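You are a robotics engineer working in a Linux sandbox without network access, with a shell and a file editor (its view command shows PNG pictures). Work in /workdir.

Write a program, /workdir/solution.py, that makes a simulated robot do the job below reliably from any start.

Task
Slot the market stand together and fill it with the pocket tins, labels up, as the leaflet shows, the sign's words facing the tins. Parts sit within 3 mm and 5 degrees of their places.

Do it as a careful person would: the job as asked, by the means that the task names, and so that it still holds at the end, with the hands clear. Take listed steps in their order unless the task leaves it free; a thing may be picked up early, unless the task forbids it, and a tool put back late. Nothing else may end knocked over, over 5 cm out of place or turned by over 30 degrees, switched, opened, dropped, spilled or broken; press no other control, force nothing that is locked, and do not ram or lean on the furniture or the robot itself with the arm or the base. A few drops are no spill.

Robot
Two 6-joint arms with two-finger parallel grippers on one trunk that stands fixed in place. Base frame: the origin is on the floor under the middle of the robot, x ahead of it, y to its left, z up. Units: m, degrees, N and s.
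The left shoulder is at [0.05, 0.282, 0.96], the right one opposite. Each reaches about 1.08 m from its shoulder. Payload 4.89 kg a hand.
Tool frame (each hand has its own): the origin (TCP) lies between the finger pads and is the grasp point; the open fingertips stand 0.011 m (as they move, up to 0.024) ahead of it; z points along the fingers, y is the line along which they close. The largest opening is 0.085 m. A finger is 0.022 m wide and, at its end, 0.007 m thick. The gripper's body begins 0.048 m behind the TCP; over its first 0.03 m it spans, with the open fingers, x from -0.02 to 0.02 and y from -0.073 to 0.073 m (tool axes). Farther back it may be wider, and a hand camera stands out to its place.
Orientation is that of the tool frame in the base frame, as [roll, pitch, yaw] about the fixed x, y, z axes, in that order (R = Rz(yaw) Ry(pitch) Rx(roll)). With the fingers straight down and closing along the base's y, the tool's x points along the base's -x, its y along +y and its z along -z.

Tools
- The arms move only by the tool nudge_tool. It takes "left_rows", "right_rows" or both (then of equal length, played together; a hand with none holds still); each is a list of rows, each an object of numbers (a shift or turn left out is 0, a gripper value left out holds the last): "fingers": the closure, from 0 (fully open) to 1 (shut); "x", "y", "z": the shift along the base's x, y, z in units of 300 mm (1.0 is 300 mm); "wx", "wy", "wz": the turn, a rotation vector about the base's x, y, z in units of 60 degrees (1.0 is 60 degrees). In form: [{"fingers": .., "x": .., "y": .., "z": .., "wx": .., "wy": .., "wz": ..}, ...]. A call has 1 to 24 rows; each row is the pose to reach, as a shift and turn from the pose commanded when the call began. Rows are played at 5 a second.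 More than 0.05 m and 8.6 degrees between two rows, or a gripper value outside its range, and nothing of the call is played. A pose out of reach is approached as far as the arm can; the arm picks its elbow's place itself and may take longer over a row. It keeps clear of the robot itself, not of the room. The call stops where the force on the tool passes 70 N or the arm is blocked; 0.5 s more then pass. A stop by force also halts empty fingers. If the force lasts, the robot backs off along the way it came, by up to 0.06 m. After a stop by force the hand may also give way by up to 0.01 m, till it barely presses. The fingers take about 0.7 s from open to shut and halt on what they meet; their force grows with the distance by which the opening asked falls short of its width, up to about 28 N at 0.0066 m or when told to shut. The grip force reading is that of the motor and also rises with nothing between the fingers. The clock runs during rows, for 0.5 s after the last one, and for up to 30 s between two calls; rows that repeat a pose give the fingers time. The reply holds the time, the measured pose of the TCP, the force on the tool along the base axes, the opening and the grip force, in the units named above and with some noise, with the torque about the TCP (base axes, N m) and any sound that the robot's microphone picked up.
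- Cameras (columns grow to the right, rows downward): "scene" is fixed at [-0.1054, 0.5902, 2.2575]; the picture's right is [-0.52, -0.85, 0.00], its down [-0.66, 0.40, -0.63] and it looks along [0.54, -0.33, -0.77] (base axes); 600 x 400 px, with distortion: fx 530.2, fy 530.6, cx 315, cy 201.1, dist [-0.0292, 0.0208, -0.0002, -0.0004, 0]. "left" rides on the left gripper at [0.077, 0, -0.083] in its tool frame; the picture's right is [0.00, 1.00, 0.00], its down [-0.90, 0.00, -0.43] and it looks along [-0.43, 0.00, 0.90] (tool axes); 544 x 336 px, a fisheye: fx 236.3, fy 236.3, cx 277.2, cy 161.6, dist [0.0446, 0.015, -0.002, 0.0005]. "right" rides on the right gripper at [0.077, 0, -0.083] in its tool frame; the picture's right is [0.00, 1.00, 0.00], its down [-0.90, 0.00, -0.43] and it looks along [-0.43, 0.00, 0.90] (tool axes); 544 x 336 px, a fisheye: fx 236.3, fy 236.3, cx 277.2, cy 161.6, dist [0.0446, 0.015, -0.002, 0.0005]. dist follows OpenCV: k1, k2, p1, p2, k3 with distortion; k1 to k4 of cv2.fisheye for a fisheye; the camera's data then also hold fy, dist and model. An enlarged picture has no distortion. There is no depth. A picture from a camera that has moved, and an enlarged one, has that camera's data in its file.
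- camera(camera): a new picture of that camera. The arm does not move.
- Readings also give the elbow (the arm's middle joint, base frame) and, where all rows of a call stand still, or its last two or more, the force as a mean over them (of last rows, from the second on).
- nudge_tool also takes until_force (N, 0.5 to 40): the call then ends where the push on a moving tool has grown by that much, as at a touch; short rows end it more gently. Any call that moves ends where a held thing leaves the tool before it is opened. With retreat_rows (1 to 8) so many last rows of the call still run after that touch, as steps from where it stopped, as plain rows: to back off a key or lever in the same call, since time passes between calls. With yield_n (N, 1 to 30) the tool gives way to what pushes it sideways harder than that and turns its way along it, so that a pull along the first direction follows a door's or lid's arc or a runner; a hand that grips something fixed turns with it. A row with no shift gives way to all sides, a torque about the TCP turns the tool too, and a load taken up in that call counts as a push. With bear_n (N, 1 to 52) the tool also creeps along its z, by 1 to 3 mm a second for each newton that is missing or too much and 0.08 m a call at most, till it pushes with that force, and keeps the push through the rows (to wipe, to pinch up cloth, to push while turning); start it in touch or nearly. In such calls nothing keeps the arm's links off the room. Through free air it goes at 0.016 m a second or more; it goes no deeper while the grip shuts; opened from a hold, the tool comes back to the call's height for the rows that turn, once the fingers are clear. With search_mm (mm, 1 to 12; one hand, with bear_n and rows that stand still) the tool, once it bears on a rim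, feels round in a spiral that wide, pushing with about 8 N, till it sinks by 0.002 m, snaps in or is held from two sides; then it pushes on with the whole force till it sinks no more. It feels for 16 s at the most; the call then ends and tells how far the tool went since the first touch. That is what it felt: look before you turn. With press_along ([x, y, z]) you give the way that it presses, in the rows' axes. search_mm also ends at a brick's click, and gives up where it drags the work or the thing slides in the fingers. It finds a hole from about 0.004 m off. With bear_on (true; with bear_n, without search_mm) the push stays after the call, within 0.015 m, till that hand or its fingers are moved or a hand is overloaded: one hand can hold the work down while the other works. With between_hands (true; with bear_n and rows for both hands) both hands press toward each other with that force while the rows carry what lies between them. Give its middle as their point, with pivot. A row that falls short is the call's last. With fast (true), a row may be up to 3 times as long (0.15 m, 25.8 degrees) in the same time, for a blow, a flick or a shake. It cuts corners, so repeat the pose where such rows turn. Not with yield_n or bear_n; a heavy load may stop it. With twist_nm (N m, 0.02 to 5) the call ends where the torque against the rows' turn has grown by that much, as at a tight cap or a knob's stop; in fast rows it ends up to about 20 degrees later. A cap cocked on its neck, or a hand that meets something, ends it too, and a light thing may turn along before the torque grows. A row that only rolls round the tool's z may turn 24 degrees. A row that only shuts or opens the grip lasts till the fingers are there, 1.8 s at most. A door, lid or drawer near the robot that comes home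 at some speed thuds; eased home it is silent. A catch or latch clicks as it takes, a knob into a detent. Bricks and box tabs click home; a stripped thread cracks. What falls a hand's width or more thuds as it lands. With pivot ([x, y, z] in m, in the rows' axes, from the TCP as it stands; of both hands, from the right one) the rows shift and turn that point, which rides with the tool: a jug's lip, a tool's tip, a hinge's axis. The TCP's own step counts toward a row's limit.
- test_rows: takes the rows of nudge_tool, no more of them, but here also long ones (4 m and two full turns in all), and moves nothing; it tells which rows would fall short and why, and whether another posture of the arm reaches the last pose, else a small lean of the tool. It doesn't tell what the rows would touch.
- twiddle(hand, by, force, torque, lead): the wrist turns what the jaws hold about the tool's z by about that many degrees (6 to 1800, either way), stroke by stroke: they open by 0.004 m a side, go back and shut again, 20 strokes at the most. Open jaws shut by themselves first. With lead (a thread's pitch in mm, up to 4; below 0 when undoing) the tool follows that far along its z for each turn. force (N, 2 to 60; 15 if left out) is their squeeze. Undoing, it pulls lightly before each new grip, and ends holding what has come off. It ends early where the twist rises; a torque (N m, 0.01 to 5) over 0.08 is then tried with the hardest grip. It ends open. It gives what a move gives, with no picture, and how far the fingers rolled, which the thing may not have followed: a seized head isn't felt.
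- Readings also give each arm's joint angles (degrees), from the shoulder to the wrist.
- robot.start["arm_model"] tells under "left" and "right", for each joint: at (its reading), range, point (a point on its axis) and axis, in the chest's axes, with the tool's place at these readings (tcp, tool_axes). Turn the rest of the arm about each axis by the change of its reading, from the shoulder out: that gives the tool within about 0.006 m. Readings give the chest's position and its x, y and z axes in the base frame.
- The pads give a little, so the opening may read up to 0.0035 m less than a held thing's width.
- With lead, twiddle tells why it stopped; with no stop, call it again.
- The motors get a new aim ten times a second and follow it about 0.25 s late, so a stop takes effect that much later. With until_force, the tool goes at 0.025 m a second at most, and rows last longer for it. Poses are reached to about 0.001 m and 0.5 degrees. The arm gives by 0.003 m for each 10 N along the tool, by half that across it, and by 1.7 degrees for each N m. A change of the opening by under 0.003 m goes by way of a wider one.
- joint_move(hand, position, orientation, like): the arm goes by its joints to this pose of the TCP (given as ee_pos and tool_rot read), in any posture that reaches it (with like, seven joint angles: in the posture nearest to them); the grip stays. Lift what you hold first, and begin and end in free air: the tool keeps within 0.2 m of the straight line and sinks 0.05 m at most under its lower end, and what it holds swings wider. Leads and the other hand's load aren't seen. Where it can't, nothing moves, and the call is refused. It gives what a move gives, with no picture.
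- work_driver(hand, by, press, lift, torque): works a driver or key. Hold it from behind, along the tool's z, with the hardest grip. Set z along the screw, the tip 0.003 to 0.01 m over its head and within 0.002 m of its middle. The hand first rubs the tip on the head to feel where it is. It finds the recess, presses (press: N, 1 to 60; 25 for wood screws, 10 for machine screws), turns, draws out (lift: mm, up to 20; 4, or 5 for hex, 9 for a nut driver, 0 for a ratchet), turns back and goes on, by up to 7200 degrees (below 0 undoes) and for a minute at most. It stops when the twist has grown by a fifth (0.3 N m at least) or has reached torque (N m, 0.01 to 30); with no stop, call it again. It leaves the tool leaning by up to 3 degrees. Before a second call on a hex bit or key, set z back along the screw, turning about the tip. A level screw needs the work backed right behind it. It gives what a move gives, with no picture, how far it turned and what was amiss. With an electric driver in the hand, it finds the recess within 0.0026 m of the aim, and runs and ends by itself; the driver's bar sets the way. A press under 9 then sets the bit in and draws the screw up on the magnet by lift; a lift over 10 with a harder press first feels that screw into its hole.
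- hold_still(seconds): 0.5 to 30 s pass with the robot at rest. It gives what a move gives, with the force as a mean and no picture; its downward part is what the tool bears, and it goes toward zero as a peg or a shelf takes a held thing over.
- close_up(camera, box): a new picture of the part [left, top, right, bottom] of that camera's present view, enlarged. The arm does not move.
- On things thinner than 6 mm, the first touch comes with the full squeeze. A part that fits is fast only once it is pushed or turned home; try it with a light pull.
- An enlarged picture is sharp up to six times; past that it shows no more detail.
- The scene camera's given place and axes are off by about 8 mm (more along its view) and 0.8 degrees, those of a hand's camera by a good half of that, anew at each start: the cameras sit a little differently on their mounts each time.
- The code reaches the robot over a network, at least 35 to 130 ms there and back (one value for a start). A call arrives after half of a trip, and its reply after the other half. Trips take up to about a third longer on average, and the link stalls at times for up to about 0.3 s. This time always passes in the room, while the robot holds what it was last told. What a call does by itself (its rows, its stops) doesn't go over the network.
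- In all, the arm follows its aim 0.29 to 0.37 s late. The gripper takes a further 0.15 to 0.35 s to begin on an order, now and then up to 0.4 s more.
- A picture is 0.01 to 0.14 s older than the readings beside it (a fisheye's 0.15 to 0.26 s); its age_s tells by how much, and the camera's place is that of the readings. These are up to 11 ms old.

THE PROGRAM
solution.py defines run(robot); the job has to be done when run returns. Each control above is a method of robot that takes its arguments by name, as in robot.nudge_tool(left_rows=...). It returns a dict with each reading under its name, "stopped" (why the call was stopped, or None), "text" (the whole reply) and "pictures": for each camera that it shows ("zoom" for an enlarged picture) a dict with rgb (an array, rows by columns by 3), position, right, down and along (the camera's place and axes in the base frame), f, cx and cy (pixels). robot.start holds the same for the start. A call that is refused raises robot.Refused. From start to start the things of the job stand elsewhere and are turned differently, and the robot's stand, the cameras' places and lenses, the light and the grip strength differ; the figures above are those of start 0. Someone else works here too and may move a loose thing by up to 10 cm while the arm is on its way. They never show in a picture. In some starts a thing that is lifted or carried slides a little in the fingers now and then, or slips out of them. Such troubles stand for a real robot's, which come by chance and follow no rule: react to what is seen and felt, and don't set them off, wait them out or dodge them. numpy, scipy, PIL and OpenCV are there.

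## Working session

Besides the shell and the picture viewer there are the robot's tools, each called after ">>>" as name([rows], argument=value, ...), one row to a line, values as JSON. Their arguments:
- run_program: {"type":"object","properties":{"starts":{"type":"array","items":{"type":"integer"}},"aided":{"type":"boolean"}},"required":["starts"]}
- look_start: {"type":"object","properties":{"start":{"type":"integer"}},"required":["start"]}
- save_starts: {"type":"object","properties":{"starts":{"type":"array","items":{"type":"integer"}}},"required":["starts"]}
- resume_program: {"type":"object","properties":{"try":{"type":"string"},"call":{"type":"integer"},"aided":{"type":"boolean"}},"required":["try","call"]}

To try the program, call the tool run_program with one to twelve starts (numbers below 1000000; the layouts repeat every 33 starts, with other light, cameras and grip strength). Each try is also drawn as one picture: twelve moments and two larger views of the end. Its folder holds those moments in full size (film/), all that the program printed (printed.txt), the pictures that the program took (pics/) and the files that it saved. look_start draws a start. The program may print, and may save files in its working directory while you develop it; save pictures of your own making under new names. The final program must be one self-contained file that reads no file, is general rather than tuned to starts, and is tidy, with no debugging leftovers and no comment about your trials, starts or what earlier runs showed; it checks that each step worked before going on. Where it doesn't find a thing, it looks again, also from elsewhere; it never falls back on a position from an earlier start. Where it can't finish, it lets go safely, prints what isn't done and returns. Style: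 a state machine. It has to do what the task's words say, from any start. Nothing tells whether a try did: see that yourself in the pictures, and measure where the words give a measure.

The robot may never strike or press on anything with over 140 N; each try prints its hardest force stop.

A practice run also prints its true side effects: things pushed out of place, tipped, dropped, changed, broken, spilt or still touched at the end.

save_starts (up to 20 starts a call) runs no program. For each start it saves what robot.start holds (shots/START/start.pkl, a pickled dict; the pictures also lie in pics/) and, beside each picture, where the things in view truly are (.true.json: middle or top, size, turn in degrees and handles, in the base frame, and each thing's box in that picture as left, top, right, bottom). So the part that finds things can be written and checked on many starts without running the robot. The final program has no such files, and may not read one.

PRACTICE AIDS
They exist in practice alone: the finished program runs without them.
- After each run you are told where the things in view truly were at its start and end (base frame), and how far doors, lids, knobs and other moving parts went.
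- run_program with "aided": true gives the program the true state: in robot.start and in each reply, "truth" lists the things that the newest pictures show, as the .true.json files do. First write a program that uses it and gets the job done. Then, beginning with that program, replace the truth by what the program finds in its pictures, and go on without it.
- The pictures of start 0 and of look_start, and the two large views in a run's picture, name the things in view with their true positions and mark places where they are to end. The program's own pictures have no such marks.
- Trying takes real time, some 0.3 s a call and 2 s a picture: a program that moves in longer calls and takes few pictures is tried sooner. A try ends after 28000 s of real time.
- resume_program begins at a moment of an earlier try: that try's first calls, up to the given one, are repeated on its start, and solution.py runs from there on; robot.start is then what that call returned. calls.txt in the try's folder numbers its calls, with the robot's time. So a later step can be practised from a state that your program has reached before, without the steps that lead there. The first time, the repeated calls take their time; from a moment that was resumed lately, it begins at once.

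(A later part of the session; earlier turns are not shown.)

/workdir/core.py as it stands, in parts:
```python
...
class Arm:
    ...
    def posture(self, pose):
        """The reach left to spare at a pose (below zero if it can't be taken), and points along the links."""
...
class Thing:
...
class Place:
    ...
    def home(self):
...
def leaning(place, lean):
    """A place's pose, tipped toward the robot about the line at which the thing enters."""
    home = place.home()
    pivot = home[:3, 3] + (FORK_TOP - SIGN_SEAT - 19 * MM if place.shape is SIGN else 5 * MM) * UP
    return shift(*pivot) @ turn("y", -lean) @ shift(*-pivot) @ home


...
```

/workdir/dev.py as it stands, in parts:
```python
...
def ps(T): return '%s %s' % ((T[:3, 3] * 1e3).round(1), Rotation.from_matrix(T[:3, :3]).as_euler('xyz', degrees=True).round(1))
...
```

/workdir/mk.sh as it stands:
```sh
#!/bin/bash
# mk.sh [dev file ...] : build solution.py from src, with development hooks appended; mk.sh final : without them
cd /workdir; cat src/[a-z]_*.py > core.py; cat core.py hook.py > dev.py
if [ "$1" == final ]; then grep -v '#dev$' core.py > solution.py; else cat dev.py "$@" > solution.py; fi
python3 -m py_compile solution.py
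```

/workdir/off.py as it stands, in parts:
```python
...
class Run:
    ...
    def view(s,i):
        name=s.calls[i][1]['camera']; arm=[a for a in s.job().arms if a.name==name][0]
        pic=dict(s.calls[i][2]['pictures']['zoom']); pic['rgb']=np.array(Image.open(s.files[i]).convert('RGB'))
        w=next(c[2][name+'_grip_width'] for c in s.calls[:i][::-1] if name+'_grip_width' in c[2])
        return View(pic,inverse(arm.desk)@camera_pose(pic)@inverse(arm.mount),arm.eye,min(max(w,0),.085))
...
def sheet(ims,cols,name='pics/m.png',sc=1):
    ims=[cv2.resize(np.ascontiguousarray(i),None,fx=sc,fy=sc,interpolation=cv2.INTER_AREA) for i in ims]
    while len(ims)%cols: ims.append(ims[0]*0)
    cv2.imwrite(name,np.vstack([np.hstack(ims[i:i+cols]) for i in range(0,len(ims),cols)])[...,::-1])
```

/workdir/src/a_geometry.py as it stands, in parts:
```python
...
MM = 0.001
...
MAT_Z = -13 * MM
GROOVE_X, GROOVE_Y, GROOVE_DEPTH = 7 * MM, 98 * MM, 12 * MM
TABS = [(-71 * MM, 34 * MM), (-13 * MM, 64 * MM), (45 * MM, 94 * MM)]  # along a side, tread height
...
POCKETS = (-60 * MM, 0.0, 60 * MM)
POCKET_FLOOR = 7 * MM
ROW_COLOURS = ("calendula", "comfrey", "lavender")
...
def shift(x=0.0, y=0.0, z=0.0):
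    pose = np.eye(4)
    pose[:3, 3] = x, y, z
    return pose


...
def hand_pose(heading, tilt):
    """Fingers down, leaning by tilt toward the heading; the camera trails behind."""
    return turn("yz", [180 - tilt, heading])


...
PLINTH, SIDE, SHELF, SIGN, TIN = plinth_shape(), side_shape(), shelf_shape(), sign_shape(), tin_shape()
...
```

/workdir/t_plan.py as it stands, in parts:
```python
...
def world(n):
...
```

```bash
cd /workdir && cat hook.py lg.sh rs.py off.py t_dry.py t_plan.py; ls runs; ./lg.sh 013_start14 | head -150
```

```text
# ======== development hooks
import pickle, time, sys, os, base64, zlib
np.set_printoptions(precision=1, suppress=True, linewidth=220)
LOG = []; VERBOSE = 0; CALLS = []; SNAPS = []
def ps(T): return '%s %s' % ((T[:3, 3] * 1e3).round(1), Rotation.from_matrix(T[:3, :3]).as_euler('xyz', degrees=True).round(1))
def log(*a, level=1):
    t = next((c[2]['time_s'] for c in CALLS[::-1] if 'time_s' in c[2]), 0)
    line = '%d %.0fs ' % (len(CALLS) - 1, t) + ' '.join(str(x) for x in a)
    LOG.append((level, line))
    if level <= VERBOSE: print(line)
def slim(r):
    r = dict(r)
    if 'pictures' in r: r['pictures'] = {k: {a: b for a, b in p.items() if a != 'rgb'} for k, p in r['pictures'].items()}
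    return r
class Recorder:
    def __init__(s, robot): s.r = robot; s.start = robot.start; s.Refused = robot.Refused; CALLS.append(('start', {}, slim(robot.start)))
    def __getattr__(s, name):
        def call(**k):
            r = getattr(s.r, name)(**k); CALLS.append((name, k, slim(r)))
            if r.get('stopped'): log('stopped:', r['stopped'], level=2)
            if 'sound' in r.get('text', ''): log('SOUND', [l for l in r['text'].split('\n') if 'sound' in l], level=1)
            return r
        return call
def snapshot(job):
    r = job.robot; job.robot = None
    for a in job.arms: a.robot = None
    class P(pickle.Pickler):
        def persistent_id(s, o):
            if isinstance(o, Shape): return ('shape', o.name)
            if isinstance(o, State): return ('state', o.name)
            if isinstance(o, type) and o.__name__ in globals() and globals()[o.__name__] is o and o.__module__ == Job.__module__: return ('class', o.__name__)
        def reducer_override(s, o):
            if isinstance(o, View): return (int, ())
            return NotImplemented
    import io; f = io.BytesIO(); P(f, 2).dump(job)
    job.robot = r
    for a in job.arms: a.robot = r
    return f.getvalue()
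def restore(data, robot):
    class U(pickle.Unpickler):
        def persistent_load(s, i):
            if i[0] == 'shape': return next(v for v in globals().values() if isinstance(v, Shape) and v.name == i[1])
            return State[i[1]] if i[0] == 'state' else globals()[i[1]]
    import io; job = U(io.BytesIO(data)).load(); job.robot = robot
    for a in job.arms: a.robot = robot
    return job
RESUME = None
def experiment(job): pass
def run(robot):
    robot = Recorder(robot); t0 = time.process_time()
    try:
        job = restore(zlib.decompress(base64.b64decode(RESUME)), robot) if RESUME else Job(robot)
        globals()['JOB'] = job
        while job.state is not State.DONE:
            try: SNAPS.append((len(CALLS) - 1, job.state.name, snapshot(job)))
            except Exception as e: log('no snapshot', repr(e), level=0)
            log('==', job.state.name, level=1)
            job.step()
        SNAPS.append((len(CALLS) - 1, job.state.name, snapshot(job)))
        experiment(job)
    finally:
        log('cpu %.0f s' % (time.process_time() - t0), level=0)
        if getattr(robot.r, 'offline', 0) is not True:
            pickle.dump(dict(calls=CALLS, snaps=SNAPS, resume=RESUME), open('record.pkl', 'wb'))
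            open('log.txt', 'w').write('\n'.join('%d|%s' % l for l in LOG) + '\n')
#!/bin/bash
# lg.sh run [grep pattern] : the level 0/1 log of a run
d=$(ls -d /workdir/runs/$1* | tail -1); grep -h '^[01]|' $d/log.txt | cut -c3- | grep -v ' == ' | grep -E "${2:-.}" | sed -e 's/  */ /g' -e 's/\[ /[/g' -e "s/np.float64//g" -e "s/np.int64//g"
# rs.py run STATE [nth] : write resume.py for the nth entry into that state, and print the call number
import sys,pickle,glob,zlib,base64
d=sorted(glob.glob('/workdir/runs/%s*'%sys.argv[1]))[-1]; R=pickle.load(open(d+'/record.pkl','rb'))
S=[s for s in R['snaps'] if s[1]==sys.argv[2]]; s=S[int(sys.argv[3]) if len(sys.argv)>3 else 0]
open('/workdir/resume.py','w').write('RESUME=%r\n'%base64.b64encode(zlib.compress(s[2])))
print(d,'calls of entries',[x[0] for x in S],'->',s[0], 'resumed run' if R['resume'] else '')
from dev import *
import dev,glob,re
from PIL import Image
class Run:
    def __init__(s,name):
        s.dir=sorted(glob.glob('/workdir/runs/%s*'%name))[-1]; d=pickle.load(open(s.dir+'/record.pkl','rb')); s.calls,s.snaps=d['calls'],d['snaps']
        files=sorted(glob.glob(s.dir+'/pics/*_zoom.png')); zs=[i for i,c in enumerate(s.calls) if c[0]=='close_up']
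        s.files=dict(zip(zs,files[-len(zs):] if zs else []))
    def job(s,call=1e9): return restore([x for x in s.snaps if x[0]<=call][-1][2],None)
    def view(s,i):
        name=s.calls[i][1]['camera']; arm=[a for a in s.job().arms if a.name==name][0]
        pic=dict(s.calls[i][2]['pictures']['zoom']); pic['rgb']=np.array(Image.open(s.files[i]).convert('RGB'))
        w=next(c[2][name+'_grip_width'] for c in s.calls[:i][::-1] if name+'_grip_width' in c[2])
        return View(pic,inverse(arm.desk)@camera_pose(pic)@inverse(arm.mount),arm.eye,min(max(w,0),.085))
def overlay(view,items,solids=(),sc=1):
    im=cv2.resize(view.rgb,None,fx=sc,fy=sc,interpolation=cv2.INTER_CUBIC) if sc!=1 else view.rgb.copy()
    for shape,pose in items:
        index,found,_,st,scale=view.match(shape,pose,0.8*MM,solids); px=view.project(carry(pose,shape.points[index]))[0]
        ok=(st>0)&(np.linalg.norm(px-found,axis=1)<np.maximum(1.2,.6*MM*scale))
        for p,o in zip(px,ok): cv2.circle(im,tuple((((p+.5)*sc-.5)*16).astype(int)),18,(0,80,255) if o else (255,0,0),-1,cv2.LINE_AA,4)
    return im[::-1,::-1]
def crop(view,im,point,half,sc=1):
    c=view.project(np.array([point]))[0][0]; c=((view.size-1-c)+.5)*sc
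    return cv2.getRectSubPix(np.ascontiguousarray(im),(2*half,2*half),tuple(map(float,c)))
def sheet(ims,cols,name='pics/m.png',sc=1):
    ims=[cv2.resize(np.ascontiguousarray(i),None,fx=sc,fy=sc,interpolation=cv2.INTER_AREA) for i in ims]
    while len(ims)%cols: ims.append(ims[0]*0)
    cv2.imwrite(name,np.vstack([np.hstack(ims[i:i+cols]) for i in range(0,len(ims),cols)])[...,::-1])
# dry run of the motion planning with a robot that just goes where it is told
from dev import *
import dev,sys
from bev import truth
class Fake:
    offline=True; Refused=RuntimeError
    def __init__(s,n):
        s.start=pickle.load(open(f'shots/{n}/start.pkl','rb')); s.r=dict(s.start); s.rows=0
    def nudge_tool(s,**k):
        for h in('left','right'):
            rows=k.get(h+'_rows')
            if rows:
                prev=np.zeros(6)
                for r in rows:
                    v=np.array([r[a] for a in('x','y','z','wx','wy','wz')]); assert np.linalg.norm((v-prev)[:3])*.3<.05; prev=v
                T=placed(turn('xyz',s.r[h+'_tool_rot']),s.r[h+'_ee_pos']); T=placed(twist(np.r_[0,0,0,np.radians(v[3:]*60)])@T,T[:3,3]+v[:3]*.3)
                s.r=dict(s.r); s.r[h+'_ee_pos']=T[:3,3]; s.r[h+'_tool_rot']=Rotation.from_matrix(T[:3,:3]).as_euler('xyz',degrees=True); s.rows+=len(rows)
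                if 'fingers' in r: s.r[h+'_grip_width']=.085*(1-r['fingers'])
        return s.r
def setup(n):
    f=Fake(n); job=Job(f); P=[t for t in truth(n) if t['name']=='stand plinth'][0]
    for a in job.arms: a.desk=shift(*P['centre'][:2],.762)@turn('z',P['yaw']+90)
    return f,job
if __name__=='__main__':
    Arm.look=lambda s,p:True
    for n in (0,5,8,14):
        f,job=setup(n); t=time.time()
        for arm in job.nearest_arms(np.zeros(3)):
            d=np.linalg.norm(arm.desk[:2,3]-arm.base[:2]); print(n,arm.name,'%.3f'%d)
            if d>1.03: continue
            arm.calibrated=True
            for sw,tl,di in [(0,0,.44),(-55, 0, 0.32), (0, -18, 0.3), (55, 0, 0.32), (0, 22, 0.34)]:
                print('  ',job.view(arm,np.zeros(3),sw,tl,di,.1),ps(arm.pose),f.rows)
        for spot in SPOTS:
            p=np.array([*spot,MAT_Z]); arm=next(a for a in job.nearest_arms(p) if a.calibrated); print('  ',spot,arm.name,job.view(arm,p,0,-5,.37,.2),ps(arm.pose),f.rows)
        print(time.time()-t)
from t_dry import *
def world(n):
    f,job=setup(n); D=job.desk; P=job.arms[0].desk; B=inverse(P)
    for t in truth(n):
        nm=t['name']; c=np.array(t['centre'])
        if 'side' in nm: T=B@shift(c[0],c[1],.749)@turn('z',t['yaw']+90); T=placed(turn('z',(heading_of(T)+90)%180-90),T[:3,3]); D.add(Thing(SIDE,T))
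        elif 'shelf' in nm: D.add(Thing(SHELF,B@shift(c[0],c[1],.757)@turn('z',t['yaw'])))
        elif 'sign' in nm: T=B@shift(c[0],c[1],.749)@turn('z',t['yaw']); T=placed(turn('z',(heading_of(T)+90)%180-90),T[:3,3]); D.add(Thing(SIGN,T))
        elif nm.endswith('tin'): D.add(Thing(TIN,B@shift(c[0],c[1],c[2]-.0095),nm.split()[0]))
    D.surveyed=True; job.surveys=1
    for a in job.arms:
        a.calibrated=np.linalg.norm(a.desk[:2,3]-a.base[:2])<1.03; job.park(a)
    return f,job
if __name__=='__main__':
  for n in map(int,sys.argv[1:]):
    f,job=world(n); D=job.desk; print('start',n,len(D.things))
    for place in D.places:
        t=time.time(); best=(np.inf,None,None,None)
        for thing in D.loose(place.shape,place.colour):
            for arm in job.arms:
                if arm.calibrated:
                    c,tool=plan_grasp(arm,thing,place,job.obstacles(arm,thing),best[0])
                    if tool is not None: best=(c,tool,arm,thing)
        c,tool,arm,thing=best
        if tool is None: print('  ',place.name,'NONE',len(D.loose(place.shape,place.colour))); continue
        grip=inverse(thing.pose)@tool; _,spin,lean=best_put(arm,place,grip,job.obstacles(arm,thing)); put=leaning(place,lean)@turn('z',spin)@grip
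        print('  %-17s %-5s %.1f from %s off %s head %.0f->%.0f tilt %.0f lean %d spare %.3f %.3f  %.1fs'%(place.name,arm.name,c,(thing.pose[:2,3]*1e3).round(),(grip[:3,3]*1e3).round(),wrap(heading_of(tool)),heading_of(put),np.degrees(np.arcsin(-tool[2,0])),lean,arm.posture(tool)[0],arm.posture(put)[0],time.time()-t))
        thing.pose=place.home()@turn('z',spin); thing.place=place; place.thing=thing
002_start1
004_start3
005_start3
006_start0
007_start0
008_start0
008_start14
008_start5
008_start8
009_start0
010_start0
011_start0
012_start0
013_start0
013_start14
3 15s right plinth ('[-10.1 8. -0.3] [0.2 0. -0.8]', (0.97), (309))
5 21s right plinth ('[-1.6 -0.2 -0.3] [0.1 -0.2 0. ]', (1.0), (316))
7 24s right plinth ('[-2. -0.6 -0.2] [-0. -0.2 -0.1]', (0.99), (313))
9 28s right plinth ('[-0.8 0.6 -0.4] [0. 0.2 -0.1]', (1.0), (320))
11 32s right plinth ('[0.1 0.6 0. ] [0.4 0.3 0.2]', (0.97), (309))
11 32s right calibration [0.4 1.5 -3.2] [0. 0.1 -0.7] residual 0.16
11 32s right desk [627.8 -555.8 762.9] [0. 0. -45.2]
13 36s found side [3. -377.6 -12.3] [0.1 -0.1 0. ] 0.93 285
13 36s found side [3.1 -430. -12.6] [-0.2 -0. -0.1] 0.86 273
13 36s found tin lavender [79.3 -319.9 -12.7] [-0.6 1.9 -0. ] 0.93 53
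13 36s found tin comfrey [-186.7 -264.5 -25.6] [-4.6 -0.3 0. ] 1.00 53
13 36s found tin lavender [-109.8 -243.7 -16.1] [-4.2 1.7 -0.1] 0.98 53
15 40s found tin comfrey [79.5 -259.9 -14.6] [-0.3 2.8 -0. ] 1.00 56
15 40s found tin lavender [-89.8 -170.8 -16.2] [-4.2 4.2 -0.2] 0.94 48
15 40s found tin calendula [-150.7 -344.7 -22. ] [1.1 -12.3 -0.1] 0.83 44
15 40s found tin comfrey [-183.8 -164.8 -17.5] [-9.7 -3.4 0.3] 0.77 40
17 44s found sign [-8.3 162.2 -12.6] [-0.1 0.1 1.4] 0.90 211
19 47s found shelf [-10.5 233. -4.5] [0.1 -0. 1.3] 0.99 245
19 47s found shelf [-12.2 310.9 -4.5] [0. -0.1 1.2] 0.96 238
19 47s found shelf [-13.9 388.8 -4.4] [-0. -0.1 1.3] 0.96 230
19 47s left side cost 1.8 ('right', '[3. -377.6 -12.3] [0.1 -0.1 0. ]', '[26. 0. 82.] [-180. 20. -180.]')
21 53s inspect ('[3.6 -377.3 -13.1] [-0.2 -0.1 -0.1]', (0.85), (330))
23 56s approach [3.4 -377.2 -13.2] [-0.1 0.1 -0.2] [84. 76.] 501
25 60s grasp None [-0.3 0.5 0.6] [-0.1 0.2 0.1] [0.8 0.2 0. ]
26 62s closed 8.8 44.0 [-0.3 0.5 0.4] [-0.1 0.2 0.1] [0.4 0.1 -0.4]
27 64s lifted None 8.8 [-0.1 -0.3 -0.9]
27 64s carry 0.374720413437816 0 0 3
30 70s in hand [-0.7 1.1 -0.3] [0.2 -0.8 -0.3] 0.9 107 pads 0.0007 [-0.2 -0.1]
30 70s support [-0.6 0.6 -0.1] [0. 0. -0.] 0.97 84
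31 72s off goal [-0. 0.6 17.2] [0.2 -0.2 -0.1]
32 72s in hand [-0.1 0.2 0.1] [0.2 0. 0.1] 0.89 106 pads 0.0 [-0.1 -0.2]
32 72s support [-0.7 0.5 -0.2] [0. 0. -0.] 0.97 71
33 74s off goal [-0.3 0.3 15.9] [-0.2 0.2 -0. ]
35 77s peck 0 0 True [0.6 0.1 12.7] [-0.1 -0.2 -0. ] [-0.2 0.6 -0.2]
37 80s peck 0.0 0.7 True [0.1 0.2 12.5] [-0.1 -0.2 -0. ] [0.9 0.4 1.1]
39 84s peck 0.0 -0.7 True [0.2 -0.5 12.3] [-0.1 -0.2 -0. ] [1.4 0.6 1.5]
41 87s peck 0.7 0.0 True [0.2 -0.1 12.1] [-0.1 -0.2 -0. ] [0.4 0.2 -0.1]
43 90s peck -0.7 0.0 True [-0.8 -0.1 12. ] [0.2 -0.4 -0.1] [0.1 0.3 0.6]
45 94s peck 0.6 0.4 True [-0. 0. 12.] [0.1 -0.5 -0.1] [0.1 -0.6 0.1]
47 97s peck -0.6 -0.4 True [-0.7 -0.1 12.4] [0.2 -0.2 -0. ] [1.2 -0.6 -0.2]
49 100s peck 0.6 -0.4 True [0.3 -0.8 12.1] [0.1 -0.5 -0. ] [0.1 0.6 2.3]
51 104s peck -0.6 0.4 True [-0.6 0.3 12.2] [-0. -0.4 -0.1] [-0.9 -0.1 0. ]
53 107s peck 0.0 1.4 True [-0.2 1.6 11. ] [-0.1 0.1 -0.1] [-0.5 -0.5 -1.3]
55 110s peck 0.0 -1.4 True [-0.7 -1.4 12.3] [0.3 -0.3 0.3] [-0.6 0.4 0.1]
57 114s peck 1.4 0.0 True [1.6 0.1 12.4] [0.2 -0.2 0.3] [-0.8 -0.4 0.4]
59 117s peck -1.4 0.0 True [-1.2 -0.6 12.2] [0.1 -0.4 0.3] [0.4 0.6 1.2]
61 121s peck 1.1 0.8 True [1.6 0.5 12.4] [0.1 -0.3 -0.2] [-0.4 -0.2 0.5]
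63 124s peck -1.1 -0.8 True [-1.4 -0.3 12.2] [-0.3 -0.2 -0.2] [0.8 -0.8 1.2]
65 127s peck 1.1 -0.8 True [1. 0.1 12.2] [-0.3 -0.3 -0.2] [0.7 0.6 1.2]
67 133s peck -1.1 0.8 False [-1.3 1.2 -1.4] [0.2 -0. 0.1] [-1.1 1.1 2.1]
68 135s released 16.299999999999997 [-0.4 -0.4 0. ]
72 139s verify [0.4 0.3 -2.8] [0.1 -0.3 -0. ] [83. 83.] 475
72 139s right side cost 0.3 ('right', '[3.1 -430. -12.6] [-0.2 -0. -0.1]', '[26. 0. 82.] [-180. 15. -180.]')
74 142s inspect ('[3.2 -429.3 -13.1] [-0.2 -0.2 -0.1]', (0.8), (313))
76 145s approach [2.9 -429.2 -13.1] [-0.2 -0. -0.2] [80. 87.] 512
78 150s grasp None [0.1 0.3 -0.4] [0. -0.2 0. ] [0.3 0.1 -0.4]
79 152s closed 8.8 44.1 [0.1 0.3 -0.4] [-0.1 -0.1 0. ] [-0. 0.4 -0.2]
80 154s lifted None 8.8 [0.5 -0.2 -0.4]
80 154s carry 0.21548890094170503 0 0 3
82 158s in hand [-0.6 0.7 0.1] [0.1 -0.4 -0.3] 0.81 108 pads 0.0005 [-0.3 -0. ]
82 158s support [-0.4 0.3 -0.1] [-0. 0. 0.] 0.92 55
83 160s off goal [0.2 0.4 17.4] [0. 0.2 -0.1]
84 160s in hand [0. 0.1 0.1] [0. -0. 0.1] 0.83 110 pads 0.0 [-0.2 -0.1]
84 160s support [-0.5 0.3 -0.1] [-0. 0. -0.] 0.9 52
85 162s off goal [0. 0.4 16. ] [0.1 0.2 -0.1]
87 166s peck 0 0 True [0. 0.6 3.7] [0.2 0.2 -0. ] [-0.5 0.6 0.4]
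89 170s peck 0.0 0.7 False [-0.2 0.7 -1.4] [-0. -0.1 -0.1] [-0.2 0.9 1.3]
90 172s released 16.299999999999997 [0.5 0.2 -0.8]
94 176s verify [1.4 0.2 -2.8] [-0. -0.4 -0.1] [83. 79.] 456
94 176s lowest shelf cost 2.2 ('right', '[-13.9 388.8 -4.4] [-0. -0.1 1.3]', '[0. 0. 16.5] [180. 0. 180.]')
96 183s inspect ('[-15. 388.3 -5.6] [-0. -0.2 1.2]', (0.98), (259))
98 185s approach [-15.1 388.8 -5.8] [0.3 -0.4 1.2] [97. 98.] 472
100 190s grasp None [0.4 0.2 -0.2] [-0.1 0.2 -0.2] [-1. 0.7 -0.5]
101 192s closed 52.0 43.4 [0.2 0.2 -0.3] [-0.2 0.2 -0.2] [0.1 0. 0.1]
102 194s lifted None 52.0 [0.4 -0.6 -0.1]
102 194s carry 0.551236984609131 180 0 3
105 200s in hand [-0.4 0.5 0.6] [-0.1 0.2 0. ] 0.98 137 pads 0.0005 [-0.1 0.3]
105 200s support [0.1 -0.1 -0. ] [0. 0. -0.] 0.0 4
105 200s support [-0.1 -0.7 -0. ] [0. -0. 0.] 0.89 57
106 202s off goal [-0.4 -0.2 18.2] [-0.1 -0.1 0. ]
107 202s in hand [0. 0. -0.] [-0. 0. 0.] 0.98 137 pads 0.0 [-0.1 0.4]
107 202s support [0.1 -0.1 0. ] [0. 0. -0.] 0.0 1
107 202s support [0.1 -0.7 -0.1] [0. -0. 0.] 0.84 51
108 204s off goal [0.7 0.2 16.9] [-0. -0.1 0. ]
110 208s peck 0 0 True [-0.2 0.1 1.3] [0.2 0.1 0. ] [0.7 0.4 -0.5]
111 210s released 58.8 [-0.1 0.8 0.4]
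115 215s verify [-0. 1.2 1.2] [-0.1 -0. 0. ] [92. 93.] 447
115 215s middle shelf cost 3.0 ('right', '[-12.2 310.9 -4.5] [0. -0.1 1.2]', '[0. -0. 16.5] [180. 0. 180.]')
117 221s inspect ('[-12.9 310.9 -5.6] [-0. -0.3 1.2]', (0.97), (258))
119 224s approach [-13. 311. -5.4] [0. -0.3 1.2] [97. 99.] 471
121 228s grasp None [0.6 -0.1 0.1] [0. -0.3 -0. ] [0.3 -0.3 -0.5]
122 231s closed 52.2 43.1 [0.4 0.1 -0.2] [0.1 -0.1 -0. ] [0.1 -0.4 -0.5]
123 233s lifted None 52.2 [-0.4 -0.1 -0.4]
123 233s carry 0.5831567268725482 180 0 3
125 238s in hand [-0.6 0.4 0.4] [0.2 0.1 0.1] 0.96 135 pads 0.0003 [0. -0.3]
125 238s support [-0.1 0. 0. ] [0. -0. 0.] 0.0 1
125 238s support [0.2 -0.6 -0. ] [-0. 0. -0.] 0.85 81
126 240s off goal [0.2 -0.4 18.2] [-0.1 -0. 0.1]
127 240s in hand [0. 0. 0.] [0. -0. 0.] 0.98 137 pads 0.0 [0. -0.3]
127 240s support [0. 0. 0.] [0. 0. 0.] 0.0 0
127 240s support [-0.1 -0.5 -0.1] [-0. 0. 0.] 0.82 72
128 242s off goal [0. -0.4 17. ] [-0.2 -0. 0.1]
130 247s peck 0 0 True [-0.5 -0.3 0.9] [0.2 -0.3 0.1] [0.4 -0.2 0.2]
131 248s released 58.5 [-0.3 0.4 0.4]
135 253s verify [0.2 1.2 0.5] [-0.1 -0.1 0.1] [96. 93.] 429
135 253s top shelf cost 6.0 ('right', '[-10.5 233. -4.5] [0.1 -0. 1.3]', '[-0. 0. 16.5] [-180. 0. -180.]')
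137 258s inspect ('[-11. 232.7 -5.6] [-0. -0.3 1.2]', (0.95), (251))
139 263s approach [-11. 233. -5.8] [0.1 -0.3 1.2] [95. 99.] 469
141 267s grasp None [-0.4 -0.6 0. ] [0.4 -0.2 -0.2] [-0. 0.7 0.5]
142 269s closed 52.400000000000006 43.3 [0.1 0. -0.1] [0.1 -0.1 -0.2] [-0.3 -1.1 0.9]
143 271s lifted None 52.400000000000006 [0. -0.7 -0.3]
143 271s carry 0.6120948093762786 180 0 3
146 277s in hand [-0.3 0.3 0.7] [0.2 0.2 0. ] 0.96 134 pads 0.0002 [-0.1 -0.3]
146 277s support [0. 0. 0.] [0. 0. 0.] 0.0 1
146 277s support [0.1 -0.3 -0.2] [-0. 0. -0.] 0.8 98
147 279s off goal [0.1 -0.4 17.6] [-0.1 0.1 0.1]
148 279s in hand [-0. 0. -0.1] [0.2 0. 0. ] 0.98 137 pads -0.0 [-0.1 -0.4]
148 279s support [0. 0. 0.] [0. 0. 0.] 0.0 0
148 279s support [0. -0.2 -0.2] [-0. 0. -0.] 0.72 94
149 280s off goal [0.2 -0.4 16.6] [0.3 0.2 0.1]
151 286s peck 0 0 True [0.1 -0.1 0.6] [0.2 -0.2 0. ] [0.3 -0.3 1.2]
152 288s released 58.7 [-0.7 -0.9 0.3]
156 292s verify [0.6 0.8 0. ] [-0.1 -0. 0.1] [94. 94.] 427
156 292s calendula tin 1 cost 2.6 ('right', '[-150.7 -344.7 -22. ] [1.1 -12.3 -0.1]', '[3.8 1. 30.3] [180. 20. 15.]')
159 300s inspect ('[-149.2 -343.7 -17.6] [-0.4 -16.6 -0.2]', (1.0), (57))
161 303s approach [-149.2 -343.5 -17.3] [-0.2 -16.6 -0.2] [100. 100.] 114
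163 308s grasp None [0.1 0. 0.7] [0. 0. 0.3] [0.3 -0.4 0.5]
164 310s closed 39.699999999999996 43.3 [0. -0.1 0.7] [0. 0.1 0.3] [0.6 -0.5 -0.1]
165 312s lifted None 39.699999999999996 [-0.4 -0.6 -0.1]
165 312s carry 0.00017957668585182773 195 0 4
169 327s in hand [2.7 0.3 -0.6] [-1.2 -0.2 0. ] 0.74 42 pads -0.0002 [14.6 -1.1]
169 327s support [-0.1 0.5 0. ] [-0. -0. 0.] 0.91 200
170 328s off goal [-0.6 -0.5 8.9] [0.1 0.1 -0.1]
171 328s in hand [0.2 0.1 -1.2] [0.5 -2.3 -0. ] 0.58 33 pads -0.0001 [14.5 -1.2]
171 328s support [-0.2 0.3 -0.2] [-0. -0. -0.] 0.91 155
172 330s off goal [-0.1 -0.3 7.5] [-0.4 0. -0.2]
174 334s peck 0 0 False [-0.1 -0.3 -2.3] [0.1 -0.3 -0.2] [0.2 0.1 0.7]
175 335s released 47.199999999999996 [-0.6 -0.1 -0.4]
179 338s verify [0.7 0.6 -1.3] [0.2 -0.6 -0. ] [73. 79.] 73
179 338s calendula tin 2 cost inf False
187 351s calendula tin 2 cost inf False
195 364s calendula tin 2 cost inf False
203 378s calendula tin 2 cost inf False
203 378s cpu 51 s
```

View /workdir/start0/pics/000_scene.png

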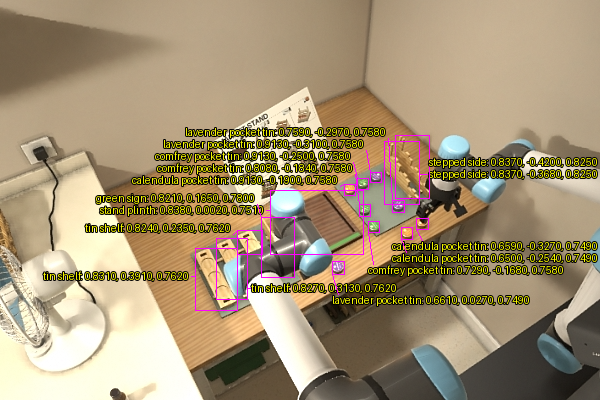

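```bash
cd /workdir && cat > t_tins.py <<'E'
from off import *
import sys
ims=[]
for name in ['013_start0','013_start14']:
    R=Run(name)
    snaps=[s for s in R.snaps]
    a=[s[0] for s in snaps if s[1]=='SURVEY'][0]; b=[s[0] for s in snaps if s[1]=='CHOOSE'][0]
    idx=[i for i in R.files if a<i<=b]
    print(name,idx)
    for i in idx[:2] if name.endswith('14') else idx:
        v=R.view(i); print(v.rgb.shape,v.f)
        ims.append(v.rgb[::-1,::-1])
sheet(ims,3,sc=0.75)
E
python3 t_tins.py; ls runs/013_start14; cat runs/013_start14/printed.txt | head -30
```

```text
013_start0 [22, 24, 27, 29]
(544, 544, 3) 410.7
(544, 544, 3) 409.0
(544, 544, 3) 408.8
(544, 544, 3) 409.0
013_start14 [13, 15, 17, 19]
(544, 544, 3) 410.7
(544, 544, 3) 410.7
calls.txt
film
film.png
log.txt
pics
printed.txt
record.pkl
solution.py
Not done
203 378s cpu 51 s
```

View /workdir/pics/m.png

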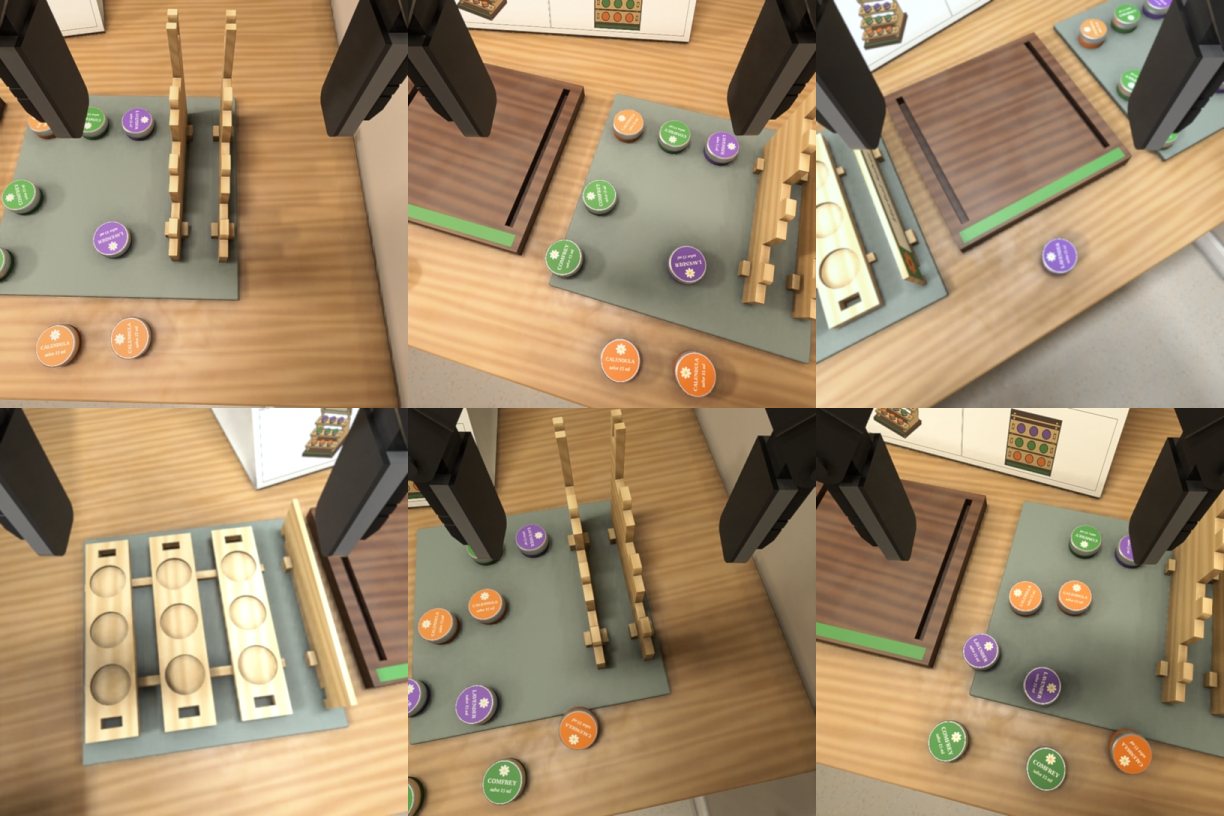

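```bash
cd /workdir && sed -i 's/GROOVE_X, GROOVE_Y, GROOVE_DEPTH = 7 \* MM, 98 \* MM, 12 \* MM/GROOVE_X, GROOVE_Y, GROOVE_DEPTH = 7 * MM, 98 * MM, 14 * MM/; s/^POCKET_FLOOR = 7 \* MM/POCKET_FLOOR = 5.5 * MM/' src/a_geometry.py && ./mk.sh && cat > t_lean.py <<'E'
from t_plan import *
for n in (8,0,14,5):
    f,job=world(n); D=job.desk
    for p in D.places[:2]: p.thing=Thing(SIDE,p.home())
    place=D.places[-1]
    print('start',n,ps(job.arms[0].desk))
    for arm in job.arms:
        if not arm.calibrated: continue
        print(arm.name,arm.base,arm.upper,arm.fore,arm.link,arm.hand,arm.offset)
        res=[]
        for heading in (0,180):
          for tilt in range(-70,71,5):
            for x in range(-100,101,20):
                sine,cosine=abs(np.sin(np.radians(tilt))),np.cos(np.radians(tilt))
                grip=shift(x*MM,0,max(46*MM,67*MM-48*MM*cosine+20*MM*sine))@hand_pose(heading,tilt)
                need=[]
                for h in (0,12,22,37,54):
                    need.append(next((l for l in np.arange(0,25,1.) if arm.posture(shift(z=h*MM)@leaning(place,l)@grip)[0]>0.004),99))
                res.append((need,heading,tilt,x,round(grip[2,3]*1e3)))
        res.sort(key=lambda r:(r[0][1],r[0][4],abs(r[2])))
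        for r in res[:4]: print('   ',r)
        for r in [r for r in res if abs(r[2])<=55][:2]: print('  <=55 ',r)
E
python3 t_lean.py | sed 's/np.float64//g'
```

```text
start 8 [888. -48. 762.] [0. 0. 0.]
left [0.1 0.4 1. ] 0.4250315698542417 0.3920288435141589 0.09993660088886155 0.24200163 -0.13395315
    ([(6.0), (6.0), (7.0), (7.0), (8.0)], 0, 65, -100, 65)
    ([(6.0), (6.0), (7.0), (7.0), (8.0)], 180, -65, -100, 65)
    ([(5.0), (6.0), (6.0), (7.0), (8.0)], 0, 70, -100, 69)
    ([(5.0), (6.0), (6.0), (7.0), (8.0)], 180, -70, -100, 69)
  <=55  ([(7.0), (8.0), (8.0), (9.0), (9.0)], 0, 55, -100, 56)
  <=55  ([(7.0), (8.0), (8.0), (9.0), (9.0)], 180, -55, -100, 56)
right [ 0.1 -0.4  1. ] 0.42498951414773145 0.39203684717175663 0.09997979214703843 0.24201989000000002 0.13399275999999996
    ([(3.0), (3.0), (4.0), (5.0), (5.0)], 0, -65, 100, 65)
    ([(3.0), (3.0), (4.0), (5.0), (5.0)], 180, 65, 100, 65)
    ([(3.0), (4.0), (4.0), (5.0), (5.0)], 0, -65, 80, 65)
    ([(3.0), (4.0), (4.0), (5.0), (5.0)], 180, 65, 80, 65)
  <=55  ([(4.0), (4.0), (5.0), (6.0), (6.0)], 0, -50, 100, 51)
  <=55  ([(4.0), (4.0), (5.0), (6.0), (6.0)], 180, 50, 100, 51)
start 0 [838.   2. 762.] [0. 0. 0.]
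left [0.1 0.4 1. ] 0.4250211831608119 0.3919651541156311 0.10000556950801534 0.24213274 -0.13401119999999997
    ([(0.0), (0.0), (0.0), (0.0), (0.0)], 0, 30, -100, 46)
    ([(0.0), (0.0), (0.0), (0.0), (0.0)], 180, -30, -100, 46)
    ([(0.0), (0.0), (0.0), (0.0), (0.0)], 0, 35, -100, 46)
    ([(0.0), (0.0), (0.0), (0.0), (0.0)], 0, 35, -80, 46)
  <=55  ([(0.0), (0.0), (0.0), (0.0), (0.0)], 0, 30, -100, 46)
  <=55  ([(0.0), (0.0), (0.0), (0.0), (0.0)], 180, -30, -100, 46)
right [ 0.1 -0.4  1. ] 0.4249713043180374 0.3919964989322205 0.0999620427962534 0.242 0.13404967999999998
    ([(0.0), (0.0), (0.0), (0.0), (0.0)], 0, -35, 80, 46)
    ([(0.0), (0.0), (0.0), (0.0), (0.0)], 0, -35, 100, 46)
    ([(0.0), (0.0), (0.0), (0.0), (0.0)], 180, 35, 80, 46)
    ([(0.0), (0.0), (0.0), (0.0), (0.0)], 180, 35, 100, 46)
  <=55  ([(0.0), (0.0), (0.0), (0.0), (0.0)], 0, -35, 80, 46)
  <=55  ([(0.0), (0.0), (0.0), (0.0), (0.0)], 0, -35, 100, 46)
start 14 [ 629. -556.  762.] [  0.   0. -45.]
right [ 0.1 -0.4  1. ] 0.4250124931679482 0.392028950698885 0.10004262491558283 0.24199942 0.13401632000000002
    ([(0.0), (0.0), (0.0), (0.0), (0.0)], 0, 0, -100, 46)
    ([(0.0), (0.0), (0.0), (0.0), (0.0)], 0, 0, -80, 46)
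    ([(0.0), (0.0), (0.0), (0.0), (0.0)], 0, 0, -60, 46)
    ([(0.0), (0.0), (0.0), (0.0), (0.0)], 0, 0, -40, 46)
  <=55  ([(0.0), (0.0), (0.0), (0.0), (0.0)], 0, 0, -100, 46)
  <=55  ([(0.0), (0.0), (0.0), (0.0), (0.0)], 0, 0, -80, 46)
start 5 [662. 523. 762.] [ 0.  0. 45.]
left [0.1 0.4 1. ] 0.42496432912635584 0.3919717564918115 0.09999677066499751 0.24209247999999997 -0.13394752999999998
    ([(0.0), (0.0), (0.0), (0.0), (0.0)], 0, 0, -100, 46)
    ([(0.0), (0.0), (0.0), (0.0), (0.0)], 0, 0, -80, 46)
    ([(0.0), (0.0), (0.0), (0.0), (0.0)], 0, 0, -60, 46)
    ([(0.0), (0.0), (0.0), (0.0), (0.0)], 0, 0, -40, 46)
  <=55  ([(0.0), (0.0), (0.0), (0.0), (0.0)], 0, 0, -100, 46)
  <=55  ([(0.0), (0.0), (0.0), (0.0), (0.0)], 0, 0, -80, 46)
```

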